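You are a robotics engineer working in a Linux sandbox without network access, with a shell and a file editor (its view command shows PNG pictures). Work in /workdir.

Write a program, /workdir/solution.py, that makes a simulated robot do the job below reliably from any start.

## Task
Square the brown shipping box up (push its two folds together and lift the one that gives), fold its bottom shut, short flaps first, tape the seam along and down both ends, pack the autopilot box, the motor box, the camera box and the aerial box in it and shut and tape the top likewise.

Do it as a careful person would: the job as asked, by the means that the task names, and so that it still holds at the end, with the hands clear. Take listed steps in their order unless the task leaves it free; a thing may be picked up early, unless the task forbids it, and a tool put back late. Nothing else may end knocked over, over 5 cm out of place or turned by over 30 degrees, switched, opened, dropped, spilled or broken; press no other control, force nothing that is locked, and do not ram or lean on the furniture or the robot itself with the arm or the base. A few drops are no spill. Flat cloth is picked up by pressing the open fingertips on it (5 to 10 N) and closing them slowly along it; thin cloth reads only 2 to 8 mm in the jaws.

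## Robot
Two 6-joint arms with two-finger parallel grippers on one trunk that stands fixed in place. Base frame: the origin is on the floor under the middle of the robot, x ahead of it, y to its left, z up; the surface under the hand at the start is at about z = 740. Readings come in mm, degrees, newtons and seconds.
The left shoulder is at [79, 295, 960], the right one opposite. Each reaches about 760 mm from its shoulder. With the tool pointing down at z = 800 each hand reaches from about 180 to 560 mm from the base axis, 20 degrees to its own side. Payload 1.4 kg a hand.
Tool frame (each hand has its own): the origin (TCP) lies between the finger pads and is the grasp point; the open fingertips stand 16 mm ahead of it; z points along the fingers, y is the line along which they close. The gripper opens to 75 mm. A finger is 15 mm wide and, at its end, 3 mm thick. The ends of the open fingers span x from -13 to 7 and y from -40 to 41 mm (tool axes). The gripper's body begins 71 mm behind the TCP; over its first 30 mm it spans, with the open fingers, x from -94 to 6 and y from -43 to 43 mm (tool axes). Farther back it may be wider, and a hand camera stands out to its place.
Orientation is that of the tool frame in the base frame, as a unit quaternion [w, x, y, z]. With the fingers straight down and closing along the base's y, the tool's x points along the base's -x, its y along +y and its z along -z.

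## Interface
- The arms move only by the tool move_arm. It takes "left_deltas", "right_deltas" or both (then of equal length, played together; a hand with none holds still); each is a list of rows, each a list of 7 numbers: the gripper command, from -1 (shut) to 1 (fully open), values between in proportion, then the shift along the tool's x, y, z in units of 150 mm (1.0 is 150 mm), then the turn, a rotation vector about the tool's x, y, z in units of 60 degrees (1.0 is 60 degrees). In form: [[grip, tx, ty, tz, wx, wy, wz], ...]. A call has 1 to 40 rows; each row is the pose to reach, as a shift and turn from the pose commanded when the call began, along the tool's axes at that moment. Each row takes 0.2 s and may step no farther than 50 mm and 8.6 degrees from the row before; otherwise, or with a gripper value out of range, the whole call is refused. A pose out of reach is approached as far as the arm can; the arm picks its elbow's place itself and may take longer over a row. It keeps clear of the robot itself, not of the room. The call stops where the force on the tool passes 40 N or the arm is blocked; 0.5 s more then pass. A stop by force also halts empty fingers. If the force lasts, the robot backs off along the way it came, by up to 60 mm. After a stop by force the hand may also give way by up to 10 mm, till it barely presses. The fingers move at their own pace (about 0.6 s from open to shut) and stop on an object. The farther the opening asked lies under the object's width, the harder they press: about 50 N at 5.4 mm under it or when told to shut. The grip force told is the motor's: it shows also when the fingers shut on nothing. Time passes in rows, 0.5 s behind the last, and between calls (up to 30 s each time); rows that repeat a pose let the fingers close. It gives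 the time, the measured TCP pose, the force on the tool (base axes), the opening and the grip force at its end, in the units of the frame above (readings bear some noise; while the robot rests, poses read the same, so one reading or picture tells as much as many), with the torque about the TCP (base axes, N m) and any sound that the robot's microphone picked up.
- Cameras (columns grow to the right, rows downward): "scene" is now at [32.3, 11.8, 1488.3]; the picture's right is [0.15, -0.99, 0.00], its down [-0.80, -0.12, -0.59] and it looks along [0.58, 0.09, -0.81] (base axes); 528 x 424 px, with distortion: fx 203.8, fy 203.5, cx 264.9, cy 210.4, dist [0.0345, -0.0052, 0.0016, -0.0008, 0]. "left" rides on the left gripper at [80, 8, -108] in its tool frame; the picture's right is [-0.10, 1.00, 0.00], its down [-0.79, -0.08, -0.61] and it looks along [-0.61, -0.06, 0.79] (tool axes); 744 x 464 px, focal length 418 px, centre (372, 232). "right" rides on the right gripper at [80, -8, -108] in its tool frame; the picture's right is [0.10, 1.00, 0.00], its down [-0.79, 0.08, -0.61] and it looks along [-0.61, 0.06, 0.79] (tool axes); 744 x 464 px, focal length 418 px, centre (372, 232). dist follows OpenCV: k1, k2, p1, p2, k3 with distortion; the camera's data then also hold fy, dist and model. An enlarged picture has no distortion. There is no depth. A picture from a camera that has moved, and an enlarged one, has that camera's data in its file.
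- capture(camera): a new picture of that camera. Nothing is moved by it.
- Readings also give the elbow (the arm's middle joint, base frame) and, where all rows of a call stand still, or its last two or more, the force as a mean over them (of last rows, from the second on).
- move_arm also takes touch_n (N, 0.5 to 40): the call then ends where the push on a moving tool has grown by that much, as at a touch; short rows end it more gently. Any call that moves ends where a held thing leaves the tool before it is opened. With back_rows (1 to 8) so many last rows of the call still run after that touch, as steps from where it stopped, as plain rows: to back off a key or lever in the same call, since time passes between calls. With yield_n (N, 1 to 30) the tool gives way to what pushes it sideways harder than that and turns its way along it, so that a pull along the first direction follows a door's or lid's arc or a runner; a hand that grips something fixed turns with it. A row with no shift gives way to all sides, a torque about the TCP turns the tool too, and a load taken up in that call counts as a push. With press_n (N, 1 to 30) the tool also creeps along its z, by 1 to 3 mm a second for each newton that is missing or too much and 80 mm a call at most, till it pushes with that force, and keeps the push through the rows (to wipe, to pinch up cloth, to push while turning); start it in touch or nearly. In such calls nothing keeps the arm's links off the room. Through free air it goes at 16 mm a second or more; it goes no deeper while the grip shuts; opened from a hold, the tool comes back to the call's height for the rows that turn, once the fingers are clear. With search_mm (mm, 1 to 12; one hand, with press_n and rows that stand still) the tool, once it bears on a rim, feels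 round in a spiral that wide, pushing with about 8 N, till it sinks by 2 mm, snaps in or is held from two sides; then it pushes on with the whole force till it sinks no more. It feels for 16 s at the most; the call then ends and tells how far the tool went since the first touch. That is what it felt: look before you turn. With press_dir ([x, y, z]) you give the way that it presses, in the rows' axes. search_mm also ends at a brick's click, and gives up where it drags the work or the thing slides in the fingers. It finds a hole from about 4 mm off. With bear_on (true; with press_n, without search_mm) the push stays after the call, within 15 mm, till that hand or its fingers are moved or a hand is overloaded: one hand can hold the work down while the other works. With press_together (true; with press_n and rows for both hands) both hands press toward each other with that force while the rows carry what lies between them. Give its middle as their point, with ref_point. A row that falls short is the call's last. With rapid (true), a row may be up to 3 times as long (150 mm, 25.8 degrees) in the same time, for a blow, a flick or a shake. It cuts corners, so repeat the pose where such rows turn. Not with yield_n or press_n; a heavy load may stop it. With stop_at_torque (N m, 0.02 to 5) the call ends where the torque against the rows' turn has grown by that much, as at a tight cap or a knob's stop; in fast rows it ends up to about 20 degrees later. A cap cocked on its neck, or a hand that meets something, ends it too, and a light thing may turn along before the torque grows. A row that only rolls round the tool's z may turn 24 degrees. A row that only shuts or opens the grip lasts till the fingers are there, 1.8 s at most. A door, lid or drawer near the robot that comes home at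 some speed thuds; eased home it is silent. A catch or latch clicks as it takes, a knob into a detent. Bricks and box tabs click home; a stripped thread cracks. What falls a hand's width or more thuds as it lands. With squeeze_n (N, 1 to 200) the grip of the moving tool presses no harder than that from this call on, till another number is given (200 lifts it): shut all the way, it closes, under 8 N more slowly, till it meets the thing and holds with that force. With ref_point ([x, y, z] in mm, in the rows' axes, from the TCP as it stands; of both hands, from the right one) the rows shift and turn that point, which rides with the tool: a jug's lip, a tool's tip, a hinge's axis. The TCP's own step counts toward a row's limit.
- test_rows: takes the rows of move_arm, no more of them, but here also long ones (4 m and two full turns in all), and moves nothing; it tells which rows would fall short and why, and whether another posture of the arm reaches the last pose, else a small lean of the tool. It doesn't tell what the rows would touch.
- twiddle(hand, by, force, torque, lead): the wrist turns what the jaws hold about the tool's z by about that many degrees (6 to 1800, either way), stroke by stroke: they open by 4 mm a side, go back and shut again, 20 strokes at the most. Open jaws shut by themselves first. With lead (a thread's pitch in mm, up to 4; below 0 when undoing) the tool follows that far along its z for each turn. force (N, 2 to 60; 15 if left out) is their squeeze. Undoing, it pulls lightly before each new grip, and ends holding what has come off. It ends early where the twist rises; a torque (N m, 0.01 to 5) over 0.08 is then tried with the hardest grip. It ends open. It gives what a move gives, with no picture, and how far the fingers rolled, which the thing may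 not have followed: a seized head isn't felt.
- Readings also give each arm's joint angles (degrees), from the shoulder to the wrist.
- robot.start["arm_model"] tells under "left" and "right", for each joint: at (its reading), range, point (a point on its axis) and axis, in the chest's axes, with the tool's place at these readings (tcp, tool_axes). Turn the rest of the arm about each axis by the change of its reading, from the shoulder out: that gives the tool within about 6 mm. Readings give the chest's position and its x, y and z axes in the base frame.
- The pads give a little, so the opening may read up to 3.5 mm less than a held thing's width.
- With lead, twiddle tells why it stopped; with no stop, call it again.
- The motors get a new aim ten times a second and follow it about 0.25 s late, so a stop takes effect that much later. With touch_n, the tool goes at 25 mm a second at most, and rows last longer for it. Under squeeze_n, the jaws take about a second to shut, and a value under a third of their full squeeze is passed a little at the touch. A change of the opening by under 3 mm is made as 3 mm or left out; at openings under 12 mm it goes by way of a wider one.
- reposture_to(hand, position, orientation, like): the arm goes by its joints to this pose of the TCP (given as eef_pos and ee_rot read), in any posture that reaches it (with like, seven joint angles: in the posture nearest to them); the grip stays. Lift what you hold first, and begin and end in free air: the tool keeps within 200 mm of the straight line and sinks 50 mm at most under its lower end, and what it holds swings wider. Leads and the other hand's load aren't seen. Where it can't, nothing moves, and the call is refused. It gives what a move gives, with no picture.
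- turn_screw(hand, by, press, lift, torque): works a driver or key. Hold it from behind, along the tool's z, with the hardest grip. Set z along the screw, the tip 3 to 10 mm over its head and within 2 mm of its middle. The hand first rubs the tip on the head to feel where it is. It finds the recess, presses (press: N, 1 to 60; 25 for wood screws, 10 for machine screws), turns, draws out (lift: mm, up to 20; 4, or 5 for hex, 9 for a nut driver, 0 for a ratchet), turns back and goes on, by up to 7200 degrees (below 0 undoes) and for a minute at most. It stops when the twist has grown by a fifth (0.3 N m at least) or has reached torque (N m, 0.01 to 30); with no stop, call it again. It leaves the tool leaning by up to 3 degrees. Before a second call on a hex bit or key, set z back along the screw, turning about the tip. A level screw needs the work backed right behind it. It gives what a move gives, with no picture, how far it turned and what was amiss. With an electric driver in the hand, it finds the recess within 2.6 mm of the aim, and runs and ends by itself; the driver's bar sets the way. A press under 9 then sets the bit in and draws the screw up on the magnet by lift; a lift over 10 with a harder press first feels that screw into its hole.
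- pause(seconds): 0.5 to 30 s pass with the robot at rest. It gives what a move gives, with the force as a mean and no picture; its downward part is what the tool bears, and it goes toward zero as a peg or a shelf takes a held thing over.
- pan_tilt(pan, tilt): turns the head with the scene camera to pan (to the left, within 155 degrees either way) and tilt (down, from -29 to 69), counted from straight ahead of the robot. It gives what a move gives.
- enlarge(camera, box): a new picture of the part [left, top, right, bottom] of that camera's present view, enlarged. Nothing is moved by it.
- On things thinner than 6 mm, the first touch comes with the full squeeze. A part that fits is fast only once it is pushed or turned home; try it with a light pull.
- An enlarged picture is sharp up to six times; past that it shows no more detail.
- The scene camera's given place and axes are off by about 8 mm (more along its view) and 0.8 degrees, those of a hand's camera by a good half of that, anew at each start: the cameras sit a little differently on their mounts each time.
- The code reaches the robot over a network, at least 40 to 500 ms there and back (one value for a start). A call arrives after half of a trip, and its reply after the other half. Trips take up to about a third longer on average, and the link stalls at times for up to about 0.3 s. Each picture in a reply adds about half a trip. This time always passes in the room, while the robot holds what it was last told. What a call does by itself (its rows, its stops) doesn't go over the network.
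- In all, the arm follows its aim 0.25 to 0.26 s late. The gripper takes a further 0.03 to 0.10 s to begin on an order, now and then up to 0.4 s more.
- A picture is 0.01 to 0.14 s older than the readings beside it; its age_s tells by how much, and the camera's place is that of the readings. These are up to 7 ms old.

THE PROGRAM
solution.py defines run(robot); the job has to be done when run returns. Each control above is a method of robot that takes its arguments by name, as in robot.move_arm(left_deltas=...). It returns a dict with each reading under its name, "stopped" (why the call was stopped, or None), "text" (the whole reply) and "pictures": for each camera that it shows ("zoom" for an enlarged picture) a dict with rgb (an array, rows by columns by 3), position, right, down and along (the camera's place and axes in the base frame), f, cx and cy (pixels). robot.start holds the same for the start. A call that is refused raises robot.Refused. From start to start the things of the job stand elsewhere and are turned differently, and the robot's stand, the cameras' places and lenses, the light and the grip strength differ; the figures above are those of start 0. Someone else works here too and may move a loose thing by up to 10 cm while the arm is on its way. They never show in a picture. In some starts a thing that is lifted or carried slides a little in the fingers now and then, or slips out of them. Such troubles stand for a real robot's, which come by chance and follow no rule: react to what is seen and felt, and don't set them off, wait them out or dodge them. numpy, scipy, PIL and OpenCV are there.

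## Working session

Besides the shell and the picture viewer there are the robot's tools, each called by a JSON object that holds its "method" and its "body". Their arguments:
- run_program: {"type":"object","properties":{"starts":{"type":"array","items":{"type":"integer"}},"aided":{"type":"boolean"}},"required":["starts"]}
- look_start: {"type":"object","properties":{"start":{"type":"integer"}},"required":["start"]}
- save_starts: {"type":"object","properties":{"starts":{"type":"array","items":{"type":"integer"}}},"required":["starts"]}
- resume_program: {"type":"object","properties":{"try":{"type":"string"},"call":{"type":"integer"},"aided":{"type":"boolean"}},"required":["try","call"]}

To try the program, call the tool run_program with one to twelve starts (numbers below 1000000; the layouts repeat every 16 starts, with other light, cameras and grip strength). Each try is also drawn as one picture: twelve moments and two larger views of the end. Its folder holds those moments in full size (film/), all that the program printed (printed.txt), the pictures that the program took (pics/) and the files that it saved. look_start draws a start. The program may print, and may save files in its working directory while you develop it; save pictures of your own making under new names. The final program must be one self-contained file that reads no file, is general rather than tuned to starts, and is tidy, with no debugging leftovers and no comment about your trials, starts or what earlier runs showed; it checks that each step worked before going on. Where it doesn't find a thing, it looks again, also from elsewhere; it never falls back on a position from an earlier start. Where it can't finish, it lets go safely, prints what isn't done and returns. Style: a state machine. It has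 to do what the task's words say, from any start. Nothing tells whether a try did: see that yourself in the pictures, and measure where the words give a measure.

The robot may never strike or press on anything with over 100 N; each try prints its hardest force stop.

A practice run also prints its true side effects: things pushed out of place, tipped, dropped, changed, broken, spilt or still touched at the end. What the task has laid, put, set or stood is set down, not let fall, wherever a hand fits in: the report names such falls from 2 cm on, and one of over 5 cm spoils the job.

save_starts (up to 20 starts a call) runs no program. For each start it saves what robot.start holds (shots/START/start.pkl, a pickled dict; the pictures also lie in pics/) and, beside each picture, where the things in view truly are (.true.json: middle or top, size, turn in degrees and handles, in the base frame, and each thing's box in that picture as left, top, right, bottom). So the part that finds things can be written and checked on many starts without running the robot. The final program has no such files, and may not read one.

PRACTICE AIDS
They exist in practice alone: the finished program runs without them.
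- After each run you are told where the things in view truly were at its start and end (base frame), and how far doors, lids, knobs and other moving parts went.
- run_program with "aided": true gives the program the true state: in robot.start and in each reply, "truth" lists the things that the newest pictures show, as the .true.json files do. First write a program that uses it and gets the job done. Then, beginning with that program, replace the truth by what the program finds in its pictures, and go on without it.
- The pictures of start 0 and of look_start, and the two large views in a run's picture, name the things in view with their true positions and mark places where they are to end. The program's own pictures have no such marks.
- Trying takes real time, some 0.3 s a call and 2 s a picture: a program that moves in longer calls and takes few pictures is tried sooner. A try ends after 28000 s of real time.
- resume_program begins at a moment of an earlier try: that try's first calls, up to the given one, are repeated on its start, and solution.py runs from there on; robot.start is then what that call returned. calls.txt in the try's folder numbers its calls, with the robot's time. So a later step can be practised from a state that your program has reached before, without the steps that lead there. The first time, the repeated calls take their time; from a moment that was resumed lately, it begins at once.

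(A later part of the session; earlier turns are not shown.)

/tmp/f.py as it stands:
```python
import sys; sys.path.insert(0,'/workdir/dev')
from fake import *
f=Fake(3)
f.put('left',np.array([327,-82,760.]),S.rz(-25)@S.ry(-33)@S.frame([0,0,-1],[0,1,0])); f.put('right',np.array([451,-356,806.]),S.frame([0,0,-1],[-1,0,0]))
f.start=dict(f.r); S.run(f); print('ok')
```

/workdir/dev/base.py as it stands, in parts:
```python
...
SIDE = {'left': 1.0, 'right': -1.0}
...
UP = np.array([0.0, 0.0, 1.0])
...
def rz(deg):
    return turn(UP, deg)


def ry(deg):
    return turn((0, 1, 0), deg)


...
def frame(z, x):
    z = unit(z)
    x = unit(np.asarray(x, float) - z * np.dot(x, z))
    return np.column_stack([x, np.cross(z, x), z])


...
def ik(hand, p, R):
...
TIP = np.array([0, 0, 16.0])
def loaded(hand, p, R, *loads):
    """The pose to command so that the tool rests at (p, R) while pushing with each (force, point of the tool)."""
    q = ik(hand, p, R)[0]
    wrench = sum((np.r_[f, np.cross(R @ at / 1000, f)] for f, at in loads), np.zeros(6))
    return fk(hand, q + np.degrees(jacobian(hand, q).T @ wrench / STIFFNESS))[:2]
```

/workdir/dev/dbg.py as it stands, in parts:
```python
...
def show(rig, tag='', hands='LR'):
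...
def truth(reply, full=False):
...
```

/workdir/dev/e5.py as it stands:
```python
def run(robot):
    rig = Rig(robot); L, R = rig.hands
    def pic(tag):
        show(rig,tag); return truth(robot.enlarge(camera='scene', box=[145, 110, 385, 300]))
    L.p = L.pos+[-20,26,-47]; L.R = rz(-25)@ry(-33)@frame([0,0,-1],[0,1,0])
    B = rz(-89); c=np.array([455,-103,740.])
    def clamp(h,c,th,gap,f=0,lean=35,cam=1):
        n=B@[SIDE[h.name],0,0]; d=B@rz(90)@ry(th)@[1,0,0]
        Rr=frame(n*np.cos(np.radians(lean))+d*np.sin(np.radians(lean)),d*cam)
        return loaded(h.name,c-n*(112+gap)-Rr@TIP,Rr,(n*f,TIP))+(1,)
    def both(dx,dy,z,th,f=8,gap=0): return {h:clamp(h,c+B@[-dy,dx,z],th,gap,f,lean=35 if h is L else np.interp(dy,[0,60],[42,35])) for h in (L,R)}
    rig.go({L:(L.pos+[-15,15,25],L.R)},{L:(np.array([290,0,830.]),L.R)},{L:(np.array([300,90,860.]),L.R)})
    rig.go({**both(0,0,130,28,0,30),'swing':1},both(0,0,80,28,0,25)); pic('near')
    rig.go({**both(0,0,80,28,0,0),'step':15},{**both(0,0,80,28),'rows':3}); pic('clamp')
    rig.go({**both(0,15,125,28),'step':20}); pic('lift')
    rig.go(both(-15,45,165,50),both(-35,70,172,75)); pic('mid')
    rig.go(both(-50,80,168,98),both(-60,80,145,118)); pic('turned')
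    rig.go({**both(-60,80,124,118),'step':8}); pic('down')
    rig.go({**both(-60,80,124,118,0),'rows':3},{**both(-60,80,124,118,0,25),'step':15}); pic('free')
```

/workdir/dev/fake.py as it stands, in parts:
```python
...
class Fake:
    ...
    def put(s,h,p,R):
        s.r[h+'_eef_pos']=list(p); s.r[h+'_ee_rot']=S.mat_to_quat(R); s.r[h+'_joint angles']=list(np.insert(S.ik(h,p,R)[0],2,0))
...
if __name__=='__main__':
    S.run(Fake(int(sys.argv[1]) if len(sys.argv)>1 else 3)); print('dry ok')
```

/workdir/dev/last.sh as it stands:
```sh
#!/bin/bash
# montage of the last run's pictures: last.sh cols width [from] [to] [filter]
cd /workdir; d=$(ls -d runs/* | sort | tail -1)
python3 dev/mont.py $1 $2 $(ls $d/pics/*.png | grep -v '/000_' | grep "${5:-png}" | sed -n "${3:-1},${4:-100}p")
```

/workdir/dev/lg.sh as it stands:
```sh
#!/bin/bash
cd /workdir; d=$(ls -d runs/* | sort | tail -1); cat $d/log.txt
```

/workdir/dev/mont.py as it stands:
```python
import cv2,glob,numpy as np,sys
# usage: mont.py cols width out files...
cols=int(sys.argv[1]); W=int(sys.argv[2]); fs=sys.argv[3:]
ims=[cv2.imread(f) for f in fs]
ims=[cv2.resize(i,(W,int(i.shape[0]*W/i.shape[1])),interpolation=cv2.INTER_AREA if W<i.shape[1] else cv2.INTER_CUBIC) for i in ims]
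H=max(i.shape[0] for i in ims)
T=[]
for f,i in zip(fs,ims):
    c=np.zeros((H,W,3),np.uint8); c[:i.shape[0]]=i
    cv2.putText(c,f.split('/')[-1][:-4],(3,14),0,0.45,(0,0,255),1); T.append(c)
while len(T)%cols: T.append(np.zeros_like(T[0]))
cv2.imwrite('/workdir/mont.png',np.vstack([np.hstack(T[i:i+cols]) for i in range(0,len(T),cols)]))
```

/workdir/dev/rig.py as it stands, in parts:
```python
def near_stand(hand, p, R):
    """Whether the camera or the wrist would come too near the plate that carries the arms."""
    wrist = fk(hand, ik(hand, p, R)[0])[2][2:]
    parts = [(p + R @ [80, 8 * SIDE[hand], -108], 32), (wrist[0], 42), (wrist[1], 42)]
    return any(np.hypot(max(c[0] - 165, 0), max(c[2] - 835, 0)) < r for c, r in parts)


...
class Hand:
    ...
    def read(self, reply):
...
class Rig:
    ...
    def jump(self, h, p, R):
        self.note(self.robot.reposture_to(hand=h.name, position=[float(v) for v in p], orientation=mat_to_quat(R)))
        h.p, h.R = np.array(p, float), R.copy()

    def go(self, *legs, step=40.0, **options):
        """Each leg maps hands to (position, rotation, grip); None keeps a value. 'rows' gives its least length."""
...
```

```bash
cd /workdir && dev/lg.sh | cut -c1-250; dev/last.sh 4 400
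```

```text
near t=98.6 | L [462 34 818] e[ 18 -13 -6] dq[ 1 -6 -9 25 0 -1] F[-2 0 3] w75 | R [ 448 -256 822] e[ 0 -4 -3] dq[-1 0 -0 2 -0 -1] F[ 0 -2 3] w75
   B[455.0, -102.0, 742.0] y-90.0 t0; back wall=95.0 left wall=85.0 right wall=85.0 
clamp t=100.7 | L [461 14 813] e[ 33 25 -30] dq[-3 -4 -7 25 6 -0] F[-1 11 1] w75 | R [ 446 -231 823] e[ 15 -36 -7] dq[-3 0 -0 -1 6 -0] F[ 0 -10  0] w75
   B[460.0, -106.0, 742.0] y-92.0 t0; back wall=91.7 left wall=88.3 left_b=4.0 right wall=88.3 right_b=0.7 
lift t=102.4 | L [464 26 841] e[ 36 21 -46] dq[ -2  1 -11 26  7 -0] F[-0 8 -3] w75 | R [ 444 -219 857] e[ 13 -38 -18] dq[-3 2 0 -0 7 -0] F[-0 -9 -3] w75
   B[457.0, -95.0, 771.0] y-94.0 t3; back wall=92.9 left wall=87.1 left_b=8.9 right wall=87.1 right_b=0.7 
mid t=105.0 | L [437 43 930] e[ 30 -21 -8] dq[ 3 13 -22 19  5 -0] F[-4 3 -2] w75 | R [ 409 -138 926] e[-0 -6 -9] dq[-0 0 1 -1 2 0] F[-4 0 -0] w75
   B[438.0, -41.0, 836.0] y-74.0 t45; back wall=135.7 front_t=1.2 left wall=44.3 left_b=1.0 right wall=44.3 right_b=0.7 
turned t=107.3 | L [430 54 920] e[ 34 -22 13] dq[ 2 12 -25 15  3  6] F[-1 2 2] w75 | R [ 398 -128 903] e[-3 -5 -3] dq[-1 -0 1 -0 0 -1] F[-7 -2 0] w75
   B[452.0, 3.0, 825.0] y-56.0 t48; back wall=155.6 back_b=-2.7 front_b=-0.7 front_t=3.1 left wall=24.4 left_b=1.0 left_t=-1.4 right wall=24.4 right_b=4.2 
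down t=109.1 | L [422 58 896] e[ 26 -19 10] dq[ 2 12 -23 16  3  6] F[-4 1 2] w75 | R [ 401 -127 883] e[ 0 -4 -1] dq[-1 0 0 0 -0 -1] F[-1 -1 0] w75
   B[500.0, -22.0, 814.0] y-74.0 t40; back wall=135.9 back_b=-1.3 front_b=-0.7 front_t=2.4 left wall=44.1 left_b=1.0 left_t=-1.4 right wall=44.1 right_b=2.1 
free t=111.2 | L [421 105 878] e[ 26 -21  6] dq[ 3 12 -22 14  3  7] F[ 1 -1 -1] w75 | R [ 400 -174 868] e[-1 -0 -4] dq[-0 0 0 -1 -0 0] F[-2 1 -0] w75
   B[497.0, -44.0, 792.0] y-76.0 t26; back wall=115.9 back_b=-1.1 left wall=64.1 left_b=1.0 left_t=-1.4 right wall=64.1 right_b=1.0 
```

View /workdir/mont.png

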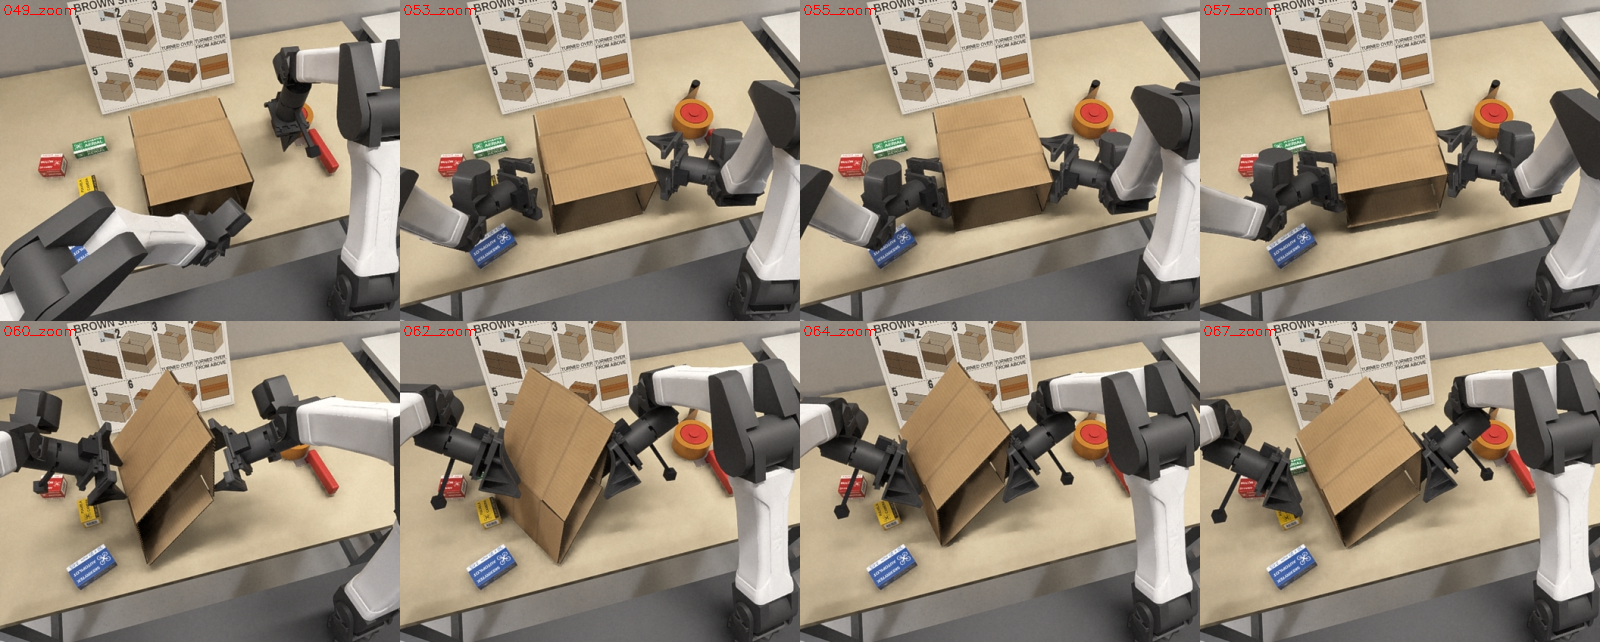

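```bash
cd /workdir && cat >> dev/dbg.py <<'EOF'


import pickle, base64, zlib
_ST = open('state.txt', 'w')


class Counted:
    """Counts the calls and notes the commanded state before each, for resume_program."""
    def __init__(self, robot):
        self._r, self.n, self.rig, self.extra = robot, (RESUME or {}).get('call', 0), None, None
        self.start, self.Refused = robot.start, robot.Refused

    def dump(self):
        if self.rig:
            d = dict(call=self.n, hands=[(h.p.tolist(), h.R.tolist(), h.grip) for h in self.rig.hands], extra=self.extra)
            print(self.n, base64.b64encode(zlib.compress(pickle.dumps(d))).decode(), file=_ST, flush=True)

    def __getattr__(self, name):
        def call(**k):
            self.dump()
            out = getattr(self._r, name)(**k)
            self.n += 1
            return out
        return call


def begin(robot):
    robot = Counted(robot)
    rig = robot.rig = Rig(robot)
    if RESUME:
        for h, (p, R, g) in zip(rig.hands, RESUME['hands']):
            h.p, h.R, h.grip = np.array(p), np.array(R), g
    return robot, rig
EOF
cat > dev/mk.sh <<'EOF'
#!/bin/bash
# mk.sh FILE [TRY CALL]
cd /workdir
if [ -n "$2" ]; then b=$(grep "^$3 " runs/$2/state.txt | tail -1 | cut -d' ' -f2); [ -z "$b" ] && echo NO STATE
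  echo "import pickle,base64,zlib; RESUME=pickle.loads(zlib.decompress(base64.b64decode('$b')))" > /tmp/res.py
else echo "RESUME=None" > /tmp/res.py; fi
cat dev/base.py dev/rig.py /tmp/res.py dev/dbg.py $1 > solution.py; python3 -m py_compile solution.py
EOF
python3 - <<'EOF'
s=open('/workdir/dev/fake.py').read()
s=s.replace("    S.run(Fake(int(sys.argv[1]) if len(sys.argv)>1 else 3)); print('dry ok')","""    f=Fake(int(sys.argv[1]) if len(sys.argv)>1 else 3)
    if S.RESUME:
        for h,(p,R,g) in zip(('left','right'),S.RESUME['hands']): f.put(h,np.array(p),np.array(R))
        f.start=dict(f.r)
    try: S.run(f); print('dry ok')
    except RuntimeError as e:
        import traceback; print([(x.lineno,x.line[:60]) for x in traceback.extract_tb(e.__traceback__)][1:-1], e)""")
open('/workdir/dev/fake.py','w').write(s)
s=open('/workdir/dev/e5.py').read()
s=s.replace("rig = Rig(robot); L, R","robot, rig = begin(robot); L, R")
s=s.replace("    L.p = L.pos+[-20,26,-47]; L.R = rz(-25)@ry(-33)@frame([0,0,-1],[0,1,0])\n","    RP=rz(-25)@ry(-33)@frame([0,0,-1],[0,1,0]); L.p, L.R = loaded('left',L.pos-[0,0,4],RP,(-UP*10,TIP))\n")
s=s.replace("rig.go({L:(L.pos+[-15,15,25],L.R)},{L:(np.array([290,0,830.]),L.R)},{L:(np.array([300,90,860.]),L.R)})","rig.go({L:(L.pos+[-15,15,25],RP)},{L:(np.array([290,0,830.]),RP)},{L:(np.array([300,90,860.]),RP)}); rig.jump(L,L.p+[0,30,30],L.R); rig.jump(R,R.p+[0,0,60],frame([0,0,-1],[-1,0,0]))")
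s+="    robot.dump()\n"
open('/workdir/dev/e5.py','w').write(s)
EOF
dev/mk.sh dev/e5.py; python3 /tmp/f.py 2>&1 | tail -1 | cut -c1-200
```

```text
ok
```

{"method": "resume_program", "body": {"try": "029_start3", "call": 34}}

```text
start 3: the program ran to its end; ended at 114 s after 17 calls; force stops 0; side effects: spares carton back is still touched; picture: runs/031_start3/film.png
truly, at the start (base frame, mm): brown shipping box middle [433.0, -64.0, 742.0], turned -90.0 degrees; autopilot box middle [334.0, 151.0, 755.0], turned 113.0 degrees; brown shipping box inside top [389.0, -64.0, 818.0], turned -90.0 degrees; motor box middle [576.0, 230.0, 760.0], turned 79.0 degrees; camera box middle [478.0, 144.0, 757.0], turned 5.0 degrees; aerial box middle [615.0, 132.0, 755.0], turned -86.0 degrees; brown shipping box front bottom flap middle [344.0, -64.0, 742.0], turned to 0.0 degrees (shut 90.0, open 0.0); brown shipping box left bottom flap middle [348.0, -29.0, 748.0], turned to 0.0 degrees (shut 90.0, open 0.0); brown shipping box back bottom flap middle [344.0, -214.0, 751.0], turned to 0.0 degrees (shut 90.0, open 0.0); brown shipping box left wall middle [433.0, -29.0, 748.0], turned to 2.0 degrees (shut 90.0, open 0.0); brown shipping box back wall middle [433.0, -214.0, 751.0], turned to 178.0 degrees (shut 90.0, open 0.0); brown shipping box left top flap middle [518.0, -29.0, 748.0], turned to 0.0 degrees (shut 90.0, open 0.0); brown shipping box front top flap middle [522.0, -64.0, 742.0], turned to 0.0 degrees (shut 90.0, open 0.0); brown shipping box back top flap middle [522.0, -214.0, 751.0], turned to 0.0 degrees (shut 90.0, open 0.0)
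truly, at the end (base frame, mm): brown shipping box middle [428.0, -2.0, 742.0], turned -86.0 degrees; autopilot box middle [334.0, 157.0, 755.0], turned 112.0 degrees; brown shipping box inside top [383.0, -5.0, 818.0], turned -86.0 degrees; camera box middle [478.0, 144.0, 757.0], turned 5.0 degrees; aerial box middle [615.0, 132.0, 755.0], turned -86.0 degrees; brown shipping box back wall middle [435.0, -115.0, 843.0], turned to 139.3 degrees (shut 90.0, open 0.0); brown shipping box back bottom flap middle [347.0, -121.0, 843.0], turned to 0.1 degrees (shut 90.0, open 0.0); brown shipping box right wall middle [439.0, -169.0, 791.0], turned to 40.7 degrees (shut 90.0, open 0.0); brown shipping box right bottom flap middle [354.0, -174.0, 792.0], turned to 1.2 degrees (shut 90.0, open 0.0); brown shipping box left wall middle [424.0, 53.0, 794.0], turned to 40.7 degrees (shut 90.0, open 0.0); brown shipping box left bottom flap middle [339.0, 47.0, 794.0], turned to 0.2 degrees (shut 90.0, open 0.0); brown shipping box back top flap middle [524.0, -109.0, 843.0], turned to 0.0 degrees (shut 90.0, open 0.0); brown shipping box right top flap middle [524.0, -163.0, 791.0], turned to 0.0 degrees (shut 90.0, open 0.0); brown shipping box left top flap middle [509.0, 58.0, 794.0], turned to 0.0 degrees (shut 90.0, open 0.0); brown shipping box front bottom flap middle [339.0, -7.0, 742.0], turned to 0.1 degrees (shut 90.0, open 0.0); brown shipping box front top flap middle [516.0, 4.0, 742.0], turned to 1.1 degrees (shut 90.0, open 0.0)
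truly, parts that move: brown shipping box front bottom flap turns from 90 (shut) to 0 (open) degrees: 0 at the start, -0.1 to 0.1 on the way, 0.1 at the end; brown shipping box left bottom flap turns from 90 (shut) to 0 (open) degrees: 0 at the start, 0 to 0.2 on the way, 0.2 at the end; brown shipping box back bottom flap turns from 90 (shut) to 0 (open) degrees: 0 at the start, 0 to 0.1 on the way, 0.1 at the end; brown shipping box left wall turns from 90 (shut) to 0 (open) degrees: 2 at the start, 2 to 91.3 on the way, 40.7 at the end; brown shipping box back wall turns from 90 (shut) to 0 (open) degrees: 178 at the start, 88.7 to 178 on the way, 139.3 at the end; brown shipping box left top flap turns from 90 (shut) to 0 (open) degrees: 0 at the start, 0 to 0 on the way, 0 at the end; brown shipping box front top flap turns from 90 (shut) to 0 (open) degrees: 0 at the start, 0 to 1.1 on the way, 1.1 at the end; brown shipping box back top flap turns from 90 (shut) to 0 (open) degrees: 0 at the start, 0 to 0 on the way, 0 at the end
```

```bash
cd /workdir && dev/lg.sh | cut -c1-250; dev/last.sh 4 400
```

```text
near t=100.6 | L [444 48 826] e[-1 1 2] dq[-0 -1 0 0 -0 0] F[-0 1 3] w75 | R [ 450 -254 827] e[ 2 -2 2] dq[-0 -0 -1 1 -0 -0] F[-1 -1 2] w75
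   
clamp t=103.0 | L [444 22 831] e[ 15 32 -12] dq[-2 -0 2 1 5 -1] F[ 0 10 1] w75 | R [ 447 -226 828] e[ 16 -31 -1] dq[-2 -0 -0 -0 6 -1] F[-1 -8 3] w75
   
lift t=104.7 | L [441 33 862] e[ 13 28 -24] dq[-2 1 1 3 6 -1] F[ 2 4 -4] w75 | R [ 448 -211 873] e[ 17 -29 -2] dq[-2 0 0 -2 6 -1] F[-1 -8 -2] w75
   
mid t=107.3 | L [406 64 941] e[-1 -0 2] dq[ 0 -1 1 -1 1 -0] F[-4 1 -1] w75 | R [ 409 -136 931] e[-0 -4 -3] dq[-0 -0 1 0 1 -0] F[-2 0 -1] w75
   
turned t=109.7 | L [394 76 908] e[-2 -1 2] dq[ 0 -1 0 0 1 0] F[-3 -0 1] w75 | R [ 402 -122 916] e[ 2 2 10] dq[-0 -2 0 -0 -1 -0] F[-4 1 2] w75
   
down t=111.4 | L [397 75 890] e[ 1 -1 4] dq[ 0 -1 -0 0 1 0] F[0 0 1] w75 | R [ 405 -120 898] e[ 4 3 13] dq[-0 -1 -1 1 -2 -0] F[-0 -0 3] w75
   
free t=113.5 | L [395 124 877] e[-1 -2 4] dq[ 0 -1 0 -0 -1 0] F[-2 -2 0] w75 | R [ 401 -171 877] e[0 3 5] dq[ 0 -1 0 -1 -1 1] F[-5 1 1] w75
   
```

View /workdir/mont.png

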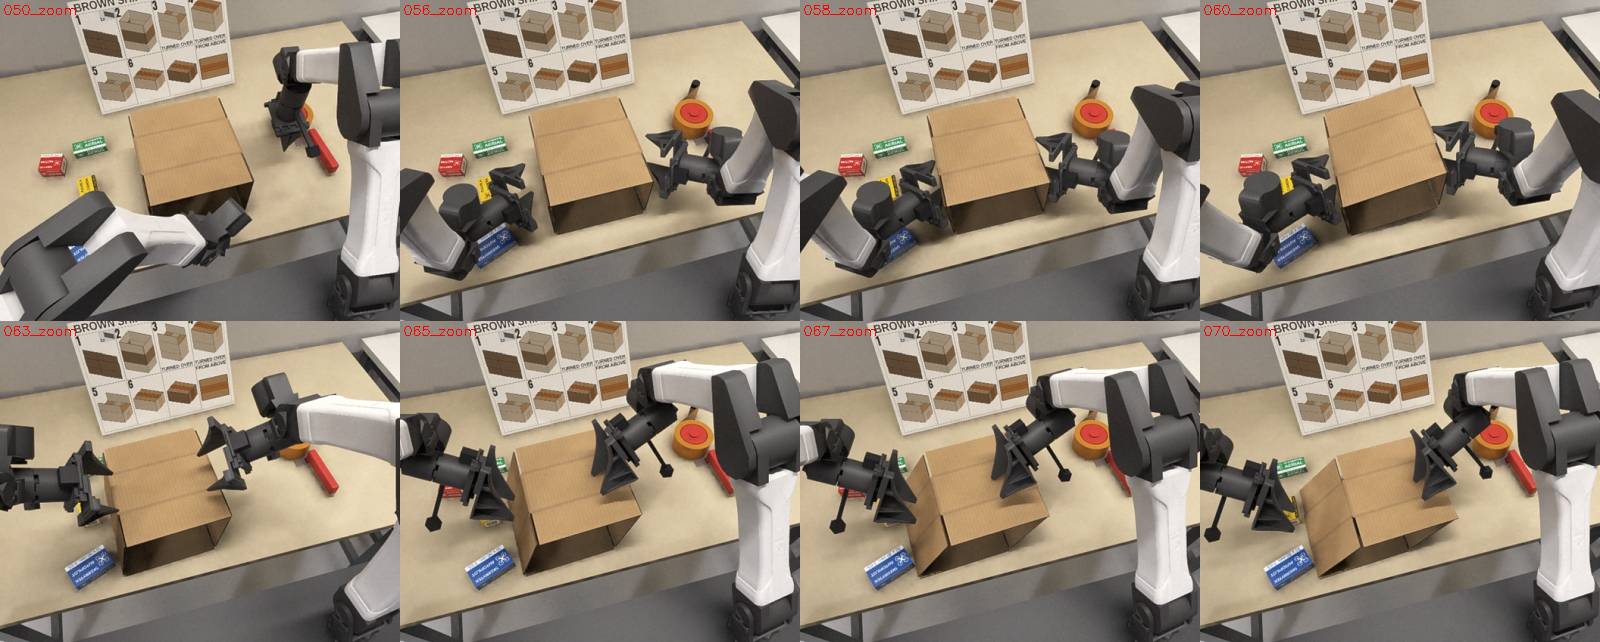

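```bash
cd /workdir && cat > dev/k4.py <<'EOF'
import sys; sys.path.insert(0,'dev')
from base import *
exec(open("dev/rig.py").read())
np.set_printoptions(precision=0, suppress=True, linewidth=200)
def pinch(hand,c,rot,th0,gx=-97,gz=8):
    s=SIDE[hand]; G=ry(rot)
    R=G@ry(th0-90)@frame([0,0,-1],[-1,0,0]); p=c+G@[gx,s*110,gz]
    return ik(hand,p,R)[1]-50*near_stand(hand,p,R)
for rot,z in ((0,817),(0,860),(30,900),(60,900),(90,867),(90,890)):
  print('rot',rot,'z',z)
  for x in (380,420,460,500,540):
    print('  x',x,*[' y%d L%s R%s'%(y,*[np.array([pinch(h,np.array([x,y,z]),rot,t) for t in (0,10,20,30,40)]).astype(int) for h in ('left','right')]) for y in (0,-50,-110)])
EOF
python3 dev/k4.py
cat > dev/e6.py <<'EOF'

def run(robot):
    robot, rig = begin(robot); L, R = rig.hands
    def pic(tag):
        show(rig,tag); return truth(robot.enlarge(camera='scene', box=[185, 140, 345, 268]))
    RP=rz(-25)@ry(-33)@frame([0,0,-1],[0,1,0]); L.p, L.R = loaded('left',L.pos-[0,0,4],RP,(-UP*10,TIP))
    B = rz(-89); c=np.array([455,-103,740.])
    def clamp(h,c,th,gap,f=0,lean=35,cam=1):
        n=B@[SIDE[h.name],0,0]; d=B@rz(90)@ry(th)@[1,0,0]
        Rr=frame(n*np.cos(np.radians(lean))+d*np.sin(np.radians(lean)),d*cam)
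        return loaded(h.name,c-n*(112+gap)-Rr@TIP,Rr,(n*f,TIP))+(1,)
    def both(dx,dy,z,th,f=8,gap=0): return {h:clamp(h,c+B@[-dy,dx,z],th,gap,f,lean=35 if h is L else np.interp(dy,[0,60],[42,35])) for h in (L,R)}
    rig.go({L:(L.pos+[-15,15,25],RP)},{L:(np.array([290,0,830.]),RP)},{L:(np.array([300,90,860.]),RP)}); rig.jump(L,L.p+[0,30,30],L.R); rig.jump(R,R.p+[0,0,60],frame([0,0,-1],[-1,0,0]))
    rig.go({**both(0,0,130,28,0,30),'swing':1},both(0,0,80,28,0,25)); pic('near')
    for f in (14,8):
        rig.go({**both(0,0,75,28,0,0),'step':15},{**both(0,0,75,28,f),'rows':3}); pic('clamp')
        for z in (90,100,110):
            rig.go({**both(0,0,z,28,f),'step':10}); pic('lift')
        rig.go({**both(0,0,75,28,f),'step':10},both(0,0,75,28,0,10))
    robot.dump()
EOF
dev/mk.sh dev/e6.py; python3 /tmp/f.py 2>&1 | tail -1 | cut -c1-200
```

```text
rot 0 z 817
  x 380  y0 L[-96 -43 -38 -33 -28] R[-96 -43 -38 -33 -28]  y-50 L[-80 -33 -26 -22 -16] R[-117  -71  -50  -44  -38]  y-110 L[-65 -35 -27 -17  -7] R[-150 -133  -66  -56  -47]
  x 420  y0 L[-90  -2 -36 -30 -24] R[-90  -2 -36 -30 -24]  y-50 L[-76  13 -25 -19 -13] R[-108  -22  -46  -40  -33]  y-110 L[-63  19 -22 -13  -4] R[-132  -55  -56  -50  -41]
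  x 460  y0 L[-83  -2  18  24  31] R[-83  -2  18  24  31]  y-50 L[-72  10  28  34  41] R[-97 -16   9  15  23]  y-110 L[-59  24  32  40  48] R[-113  -34    1    7   15]
  x 500  y0 L[-76   0  24  30  38] R[-76   0  24  30  38]  y-50 L[-16  11  33  39  47] R[-86  -9  16  22  30]  y-110 L[-6 23 36 43 51] R[-97 -20   9  15  24]
  x 540  y0 L[-19   5  30  37  45] R[-19   5  30  37  45]  y-50 L[-11  13  37  46  54] R[-26  -2  23  30  38]  y-110 L[-1 24 40 47 54] R[-34 -10  16  24  33]
rot 0 z 860
  x 380  y0 L[-83 -42 -36 -29  26] R[-83 -42 -36 -29  26]  y-50 L[-69 -33 -24 -18  37] R[-106  -54  -47  -39   17]  y-110 L[-56 -35 -27 -17  42] R[-159 -101  -58  -49    9]
  x 420  y0 L[-28   9 -34 -27  30] R[-28   9 -34 -27  30]  y-50 L[-16  20 -23 -16  40] R[-45   0 -44 -36  21]  y-110 L[ -4  19 -22 -13  45] R[-77 -20 -53 -45  14]
  x 460  y0 L[-22  12  19  26  35] R[-22  12  19  26  35]  y-50 L[-12  22  29  36  44] R[-34   3  10  18  27]  y-110 L[-2 25 32 40 48] R[-51  -9   2  11  20]
  x 500  y0 L[-16  13  25  32  41] R[-16  13  25  32  41]  y-50 L[-8 21 34 42 50] R[-24   6  17  25  34]  y-110 L[ 1 31 36 43 51] R[-35  -1  10  18  28]
  x 540  y0 L[-9 16 32 39 48] R[-9 16 32 39 48]  y-50 L[-3 23 41 48 57] R[-16  10  25  32  42]  y-110 L[ 5 32 40 47 54] R[-23   4  19  27  36]
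rot 30 z 900
  x 380  y0 L[34 42 50 41 33] R[34 42 50 41 33]  y-50 L[36 46 47 39 30] R[26 34 43 43 34]  y-110 L[34 44 43 34 26] R[19 28 37 44 35]
  x 420  y0 L[36 45 54 43 33] R[36 45 54 43 33]  y-50 L[41 50 51 40 30] R[28 38 47 46 35]  y-110 L[37 47 45 35 25] R[22 32 41 47 37]
  x 460  y0 L[40 50 57 44 33] R[40 50 57 44 33]  y-50 L[46 53 53 41 29] R[33 43 53 47 35]  y-110 L[41 49 47 35 23] R[27 37 48 49 37]
  x 500  y0 L[45 56 58 44 31] R[45 56 58 44 31]  y-50 L[50 56 54 40 27] R[39 49 60 47 33]  y-110 L[45 52 47 33 19] R[33 44 55 49 36]
  x 540  y0 L[52 63 57 42 27] R[52 63 57 42 27]  y-50 L[53 59 53 38 22] R[46 57 61 45 31]  y-110 L[48 55 46 30 11] R[41 52 63 48 33]
rot 60 z 900
  x 380  y0 L[36 26 16  5 -4] R[36 26 16  5 -4]  y-50 L[33 23 13  2 -9] R[38 28 18  7 -2]  y-110 L[ 28  17   7  -5 -25] R[39 29 19  9  0]
  x 420  y0 L[ 37  25  13   1 -12] R[ 37  25  13   1 -12]  y-50 L[ 34  22   9  -3 -26] R[39 28 16  4 -8]  y-110 L[ 28  15   1 -18 -40] R[41 29 18  6 -5]
  x 460  y0 L[ 37  23   9  -7 -26] R[ 37  23   9  -7 -26]  y-50 L[ 33  19   3 -18 -41] R[ 40  26  13  -1 -22]  y-110 L[ 26  10 -17 -44 -69] R[ 42  28  15   1 -14]
  x 500  y0 L[ 35  19   1 -26 -54] R[ 35  19   1 -26 -54]  y-50 L[ 30  13 -16 -45 -73] R[ 38  23   7 -19 -40]  y-110 L[ 22 -14 -45 -73 -99] R[ 41  26  10  -8 -28]
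  x 540  y0 L[ 32  12 -27 -59 -88] R[ 32  12 -27 -59 -88]  y-50 L[  26  -12  -46  -77 -105] R[ 35  18 -12 -44 -74]  y-110 L[  -2  -41  -73 -103 -130] R[ 38  21   0 -33 -63]
rot 90 z 867
  x 380  y0 L[  6  -7 -30 -36 -48] R[  6  -7 -30 -36 -48]  y-50 L[  1 -18 -29 -50 -67] R[  9  -3 -18 -38 -43]  y-110 L[-15 -36 -58 -77 -94] R[ 10  -1 -14 -30 -45]
  x 420  y0 L[ -1 -23 -43 -65 -84] R[ -1 -23 -43 -65 -84]  y-50 L[ -16  -38  -62  -84 -102] R[  2 -16 -30 -51 -69]  y-110 L[ -40  -66  -89 -110 -128] R[  5 -10 -31 -39 -58]
  x 460  y0 L[ -23  -52  -78 -101 -120] R[ -23  -52  -78 -101 -120]  y-50 L[ -42  -70  -96 -118 -137] R[ -12  -37  -64  -87 -107]  y-110 L[ -69  -97 -121 -143 -162] R[ -3 -26 -53 -76 -96]
  x 500  y0 L[ -56  -86 -113 -137 -157] R[ -56  -86 -113 -137 -157]  y-50 L[ -74 -103 -130 -153 -173] R[ -41  -73 -100 -124 -144]  y-110 L[-100 -129 -154 -177 -196] R[ -30  -62  -90 -114 -134]
  x 540  y0 L[ -90 -121 -149 -174 -194] R[ -90 -121 -149 -174 -194]  y-50 L[-107 -137 -165 -189 -209] R[ -76 -108 -137 -162 -182]  y-110 L[-132 -161 -188 -212 -232] R[ -65  -98 -127 -152 -173]
rot 90 z 890
  x 380  y0 L[  0 -15 -33 -39 -55] R[  0 -15 -33 -39 -55]  y-50 L[ -5 -25 -39 -58 -74] R[  3 -10 -27 -40 -46]  y-110 L[ -23  -46  -67  -85 -101] R[  5  -7 -21 -41 -47]
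  x 420  y0 L[-10 -29 -53 -73 -90] R[-10 -29 -53 -73 -90]  y-50 L[ -22  -48  -71  -91 -108] R[ -3 -26 -38 -59 -76]  y-110 L[ -50  -75  -98 -117 -134] R[  0 -18 -34 -48 -65]
  x 460  y0 L[ -34  -62  -87 -109 -126] R[ -34  -62  -87 -109 -126]  y-50 L[ -52  -80 -104 -126 -143] R[ -19  -48  -73  -95 -113]  y-110 L[ -79 -106 -130 -150 -168] R[ -14  -36  -62  -84 -102]
  x 500  y0 L[ -66  -96 -122 -144 -163] R[ -66  -96 -122 -144 -163]  y-50 L[ -84 -113 -138 -160 -179] R[ -52  -82 -109 -132 -150]  y-110 L[-110 -137 -162 -184 -202] R[ -41  -71  -98 -121 -140]
  x 540  y0 L[ -99 -130 -157 -181 -200] R[ -99 -130 -157 -181 -200]  y-50 L[-116 -146 -173 -196 -215] R[ -86 -117 -145 -169 -188]  y-110 L[-141 -170 -196 -218 -237] R[ -75 -107 -135 -159 -178]
ok
```

{"method": "resume_program", "body": {"try": "029_start3", "call": 34, "aided": true}}

```text
start 3: the program ran to its end; ended at 118 s after 23 calls; force stops 0; side effects: none; picture: runs/032_start3/film.png
truly, at the start (base frame, mm): brown shipping box middle [433.0, -64.0, 742.0], turned -90.0 degrees; autopilot box middle [334.0, 151.0, 755.0], turned 113.0 degrees; brown shipping box inside top [389.0, -64.0, 818.0], turned -90.0 degrees; motor box middle [576.0, 230.0, 760.0], turned 79.0 degrees; camera box middle [478.0, 144.0, 757.0], turned 5.0 degrees; aerial box middle [615.0, 132.0, 755.0], turned -86.0 degrees; brown shipping box front bottom flap middle [344.0, -64.0, 742.0], turned to 0.0 degrees (shut 90.0, open 0.0); brown shipping box left bottom flap middle [348.0, -29.0, 748.0], turned to 0.0 degrees (shut 90.0, open 0.0); brown shipping box back bottom flap middle [344.0, -214.0, 751.0], turned to 0.0 degrees (shut 90.0, open 0.0); brown shipping box left wall middle [433.0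, -29.0, 748.0], turned to 2.0 degrees (shut 90.0, open 0.0); brown shipping box back wall middle [433.0, -214.0, 751.0], turned to 178.0 degrees (shut 90.0, open 0.0); brown shipping box left top flap middle [518.0, -29.0, 748.0], turned to 0.0 degrees (shut 90.0, open 0.0); brown shipping box front top flap middle [522.0, -64.0, 742.0], turned to 0.0 degrees (shut 90.0, open 0.0); brown shipping box back top flap middle [522.0, -214.0, 751.0], turned to 0.0 degrees (shut 90.0, open 0.0)
truly, at the end (base frame, mm): brown shipping box middle [468.0, -107.0, 742.0], turned -94.0 degrees; autopilot box middle [334.0, 151.0, 755.0], turned 113.0 degrees; motor box middle [576.0, 230.0, 760.0], turned 79.0 degrees; camera box middle [478.0, 144.0, 757.0], turned 5.0 degrees; aerial box middle [615.0, 132.0, 755.0], turned -86.0 degrees; brown shipping box right wall middle [461.0, -220.0, 819.0], turned to 89.4 degrees (shut 90.0, open 0.0); brown shipping box left wall middle [476.0, 4.0, 819.0], turned to 89.4 degrees (shut 90.0, open 0.0); brown shipping box left bottom flap middle [391.0, 9.0, 819.0], turned to 0.0 degrees (shut 90.0, open 0.0); brown shipping box right bottom flap middle [376.0, -214.0, 818.0], turned to 0.9 degrees (shut 90.0, open 0.0); brown shipping box right top flap middle [546.0, -225.0, 818.0], turned to 0.0 degrees (shut 90.0, open 0.0); brown shipping box left top flap middle [561.0, -2.0, 819.0], turned to 0.0 degrees (shut 90.0, open 0.0); brown shipping box back wall middle [468.0, -109.0, 895.0], turned to 90.6 degrees (shut 90.0, open 0.0); brown shipping box back bottom flap middle [380.0, -103.0, 895.0], turned to 0.0 degrees (shut 90.0, open 0.0); brown shipping box front bottom flap middle [380.0, -102.0, 742.0], turned to 0.5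 degrees (shut 90.0, open 0.0); brown shipping box back top flap middle [557.0, -115.0, 895.0], turned to 0.0 degrees (shut 90.0, open 0.0); brown shipping box front top flap middle [557.0, -113.0, 742.0], turned to 0.8 degrees (shut 90.0, open 0.0)
truly, parts that move: brown shipping box front bottom flap turns from 90 (shut) to 0 (open) degrees: 0 at the start, -0.1 to 0.6 on the way, 0.5 at the end; brown shipping box left bottom flap turns from 90 (shut) to 0 (open) degrees: 0 at the start, 0 to 0 on the way, 0 at the end; brown shipping box back bottom flap turns from 90 (shut) to 0 (open) degrees: 0 at the start, 0 to 0 on the way, 0 at the end; brown shipping box left wall turns from 90 (shut) to 0 (open) degrees: 2 at the start, 2 to 93.1 on the way, 89.4 at the end; brown shipping box back wall turns from 90 (shut) to 0 (open) degrees: 178 at the start, 86.9 to 178 on the way, 90.6 at the end; brown shipping box left top flap turns from 90 (shut) to 0 (open) degrees: 0 at the start, 0 to 0 on the way, 0 at the end; brown shipping box front top flap turns from 90 (shut) to 0 (open) degrees: 0 at the start, 0 to 0.8 on the way, 0.8 at the end; brown shipping box back top flap turns from 90 (shut) to 0 (open) degrees: 0 at the start, 0 to 0 on the way, 0 at the end
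```

```bash
cd /workdir && dev/lg.sh | cut -c1-250
```

```text
near t=100.6 | L [444 48 826] e[-1 1 2] dq[-0 -1 0 0 -0 0] F[-0 1 3] w75 | R [ 450 -254 827] e[ 2 -2 2] dq[-0 -0 -1 1 -0 -0] F[-1 -1 2] w75
   B[455.0, -103.0, 742.0] y-89.0 t0; back wall=91.0 left wall=89.0 right wall=89.0 
clamp t=102.8 | L [442 20 827] e[ 29 54 -25] dq[-4 0 3 3 10 -1] F[-0 15 -0] w75 | R [ 446 -224 825] e[ 31 -51 -4] dq[-4 -0 -0 -1 11 -1] F[ -1 -14  0] w75
   B[456.0, -103.0, 742.0] y-90.0 t0; back wall=89.0 left wall=91.0 right wall=91.0 right_b=0.9 
lift t=104.5 | L [442 20 830] e[ 29 54 -37] dq[-4 1 2 4 10 -1] F[ 2 14 0] w75 | R [ 444 -223 832] e[ 28 -50 -12] dq[-4 1 -0 -1 11 -2] F[ -1 -15 -2] w75
   B[453.0, -101.0, 746.0] y-91.0 t2; back wall=91.2 left wall=88.8 right wall=88.8 right_b=0.9 
lift t=105.8 | L [442 20 837] e[ 29 53 -39] dq[-4 2 2 4 10 -1] F[-0 14 -2] w75 | R [ 446 -223 847] e[ 30 -49 -7] dq[-4 0 -0 -1 11 -2] F[ 1 -12 -2] w75
   B[459.0, -102.0, 753.0] y-92.0 t6; back wall=95.3 left wall=84.7 right wall=84.7 right_b=0.9 
lift t=107.1 | L [443 19 848] e[ 31 52 -38] dq[-4 1 1 5 10 -1] F[ 3 12 -3] w75 | R [ 447 -222 860] e[ 31 -49 -4] dq[-4 0 -1 -2 11 -2] F[ 0 -13 -2] w75
   B[459.0, -101.0, 759.0] y-91.0 t9; back wall=99.0 left wall=81.0 right wall=81.0 right_b=0.9 
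clamp t=111.4 | L [444 23 826] e[ 16 34 -12] dq[-3 -0 2 1 5 -1] F[-1 10 -1] w75 | R [ 448 -225 823] e[ 17 -29 -2] dq[-2 -0 -0 -0 6 -1] F[ 0 -9 1] w75
   B[466.0, -106.0, 742.0] y-94.0 t0; back wall=86.9 left wall=93.1 right wall=93.1 right_b=0.9 
lift t=112.9 | L [444 23 829] e[ 16 33 -24] dq[-2 1 1 2 5 -1] F[ 3 8 -3] w75 | R [ 446 -224 833] e[ 15 -29 -7] dq[-2 0 -0 -0 6 -1] F[ 0 -8 -4] w75
   B[462.0, -105.0, 747.0] y-94.0 t2; back wall=89.3 left wall=90.7 right wall=90.7 right_b=0.9 
lift t=114.2 | L [444 23 837] e[ 16 33 -26] dq[-2 1 1 3 5 -1] F[ 3 7 -4] w75 | R [ 447 -224 846] e[ 16 -28 -4] dq[-2 0 -0 -1 6 -1] F[ 1 -8 -2] w75
   B[463.0, -103.0, 753.0] y-93.0 t6; back wall=94.3 front_t=0.8 left wall=85.7 right wall=85.7 right_b=0.9 
lift t=115.6 | L [443 22 847] e[ 16 32 -26] dq[-2 1 1 3 5 -1] F[ 4 6 -3] w75 | R [ 448 -223 858] e[ 17 -28 -2] dq[-2 0 -0 -1 6 -1] F[ 3 -7 -3] w75
   B[463.0, -101.0, 759.0] y-92.0 t9; back wall=99.4 front_t=0.8 left wall=80.7 right wall=80.7 right_b=0.9 
```

```bash
cd /workdir && dev/last.sh 2 750 3 6; ls runs/032_start3/pics | head -30
```

```text
050_zoom.json
050_zoom.png
056_zoom.json
056_zoom.png
058_zoom.json
058_zoom.png
060_zoom.json
060_zoom.png
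062_zoom.json
062_zoom.png
065_zoom.json
065_zoom.png
068_zoom.json
068_zoom.png
071_zoom.json
071_zoom.png
073_zoom.json
073_zoom.png
075_zoom.json
075_zoom.png
```

View /workdir/mont.png

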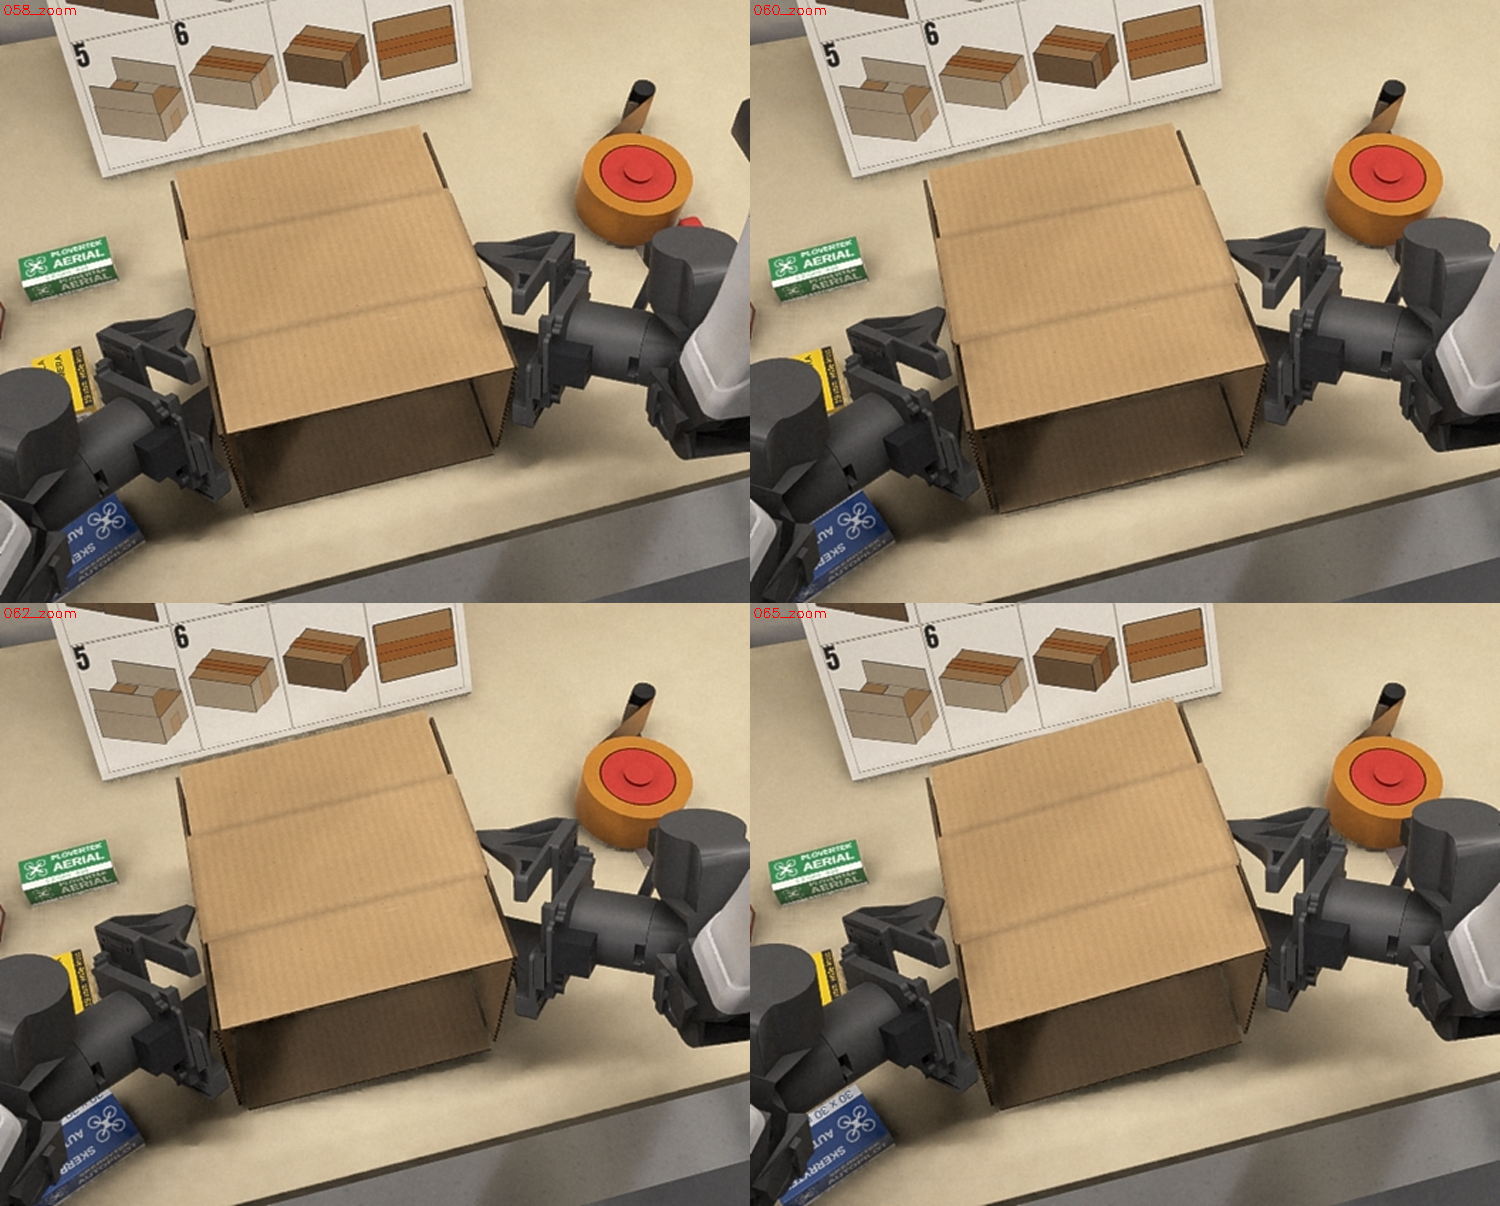

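```bash
cd /workdir && grep -n "" runs/032_start3/calls.txt | sed -n 35,44p; cat > dev/e6.py <<'EOF'

def run(robot):
    robot, rig = begin(robot); L, R = rig.hands
    def pic(tag):
        show(rig,tag); T=truth(robot.enlarge(camera='scene', box=[185, 140, 345, 268])); robot.capture(camera='left'); return T
    B = rz(-89); c=np.array([455,-103,740.])
    def clamp(h,c,th,gap,f=0,lean=35,g=1):
        n=B@[SIDE[h.name],0,0]; d=B@rz(90)@ry(th)@[1,0,0]
        Rr=frame(n*np.cos(np.radians(lean))+d*np.sin(np.radians(lean)),d)
        return loaded(h.name,c-n*(112+gap)-Rr@TIP,Rr,(n*f,TIP))+(g,)
    def both(zl,zr,f=8,gap=0,g=-1): return {h:clamp(h,c+B@[0,0,z],28,gap,f,35 if h is L else 42,g) for h,z in ((L,zl),(R,zr))}
    rig.go({**both(75,75,0,20),'rows':5},{**both(75,75,0),'step':15},{**both(75,75),'rows':3}); pic('clamp')
    for zl,zr in ((90,75),(105,75),(105,105),(130,130)):
        rig.go({**both(zl,zr),'step':10}); pic('lift')
    robot.dump()
EOF
dev/mk.sh dev/e6.py 032_start3 41; python3 dev/fake.py
```

```text
35:35 93.3 s move_arm
36:36 94.4 s reposture_to
37:37 95.5 s reposture_to
38:38 100.6 s move_arm
39:39 100.9 s enlarge
40:40 102.8 s move_arm
41:41 103.0 s enlarge
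42:42 104.5 s move_arm
43:43 104.7 s enlarge
44:44 105.8 s move_arm
NO STATETraceback (most recent call last):
  File "/workdir/dev/fake.py", line 4, in <module>
    import solution as S
  File "/workdir/solution.py", line 201, in <module>
    import pickle,base64,zlib; RESUME=pickle.loads(zlib.decompress(base64.b64decode('')))
                                                   ~~~~~~~~~~~~~~~^^^^^^^^^^^^^^^^^^^^^^
zlib.error: Error -5 while decompressing data: incomplete or truncated stream
```

```bash
cd /workdir && awk '{print $1+34, $2}' runs/032_start3/state.txt > /tmp/s && cp /tmp/s runs/032_start3/state.txt && sed -i "s/'\$b')))\" > \/tmp\/res.py/'\$b'))); RESUME['call']=\$3\" > \/tmp\/res.py/" dev/mk.sh && dev/mk.sh dev/e6.py 032_start3 39; python3 dev/fake.py
```

```text
dry ok
```

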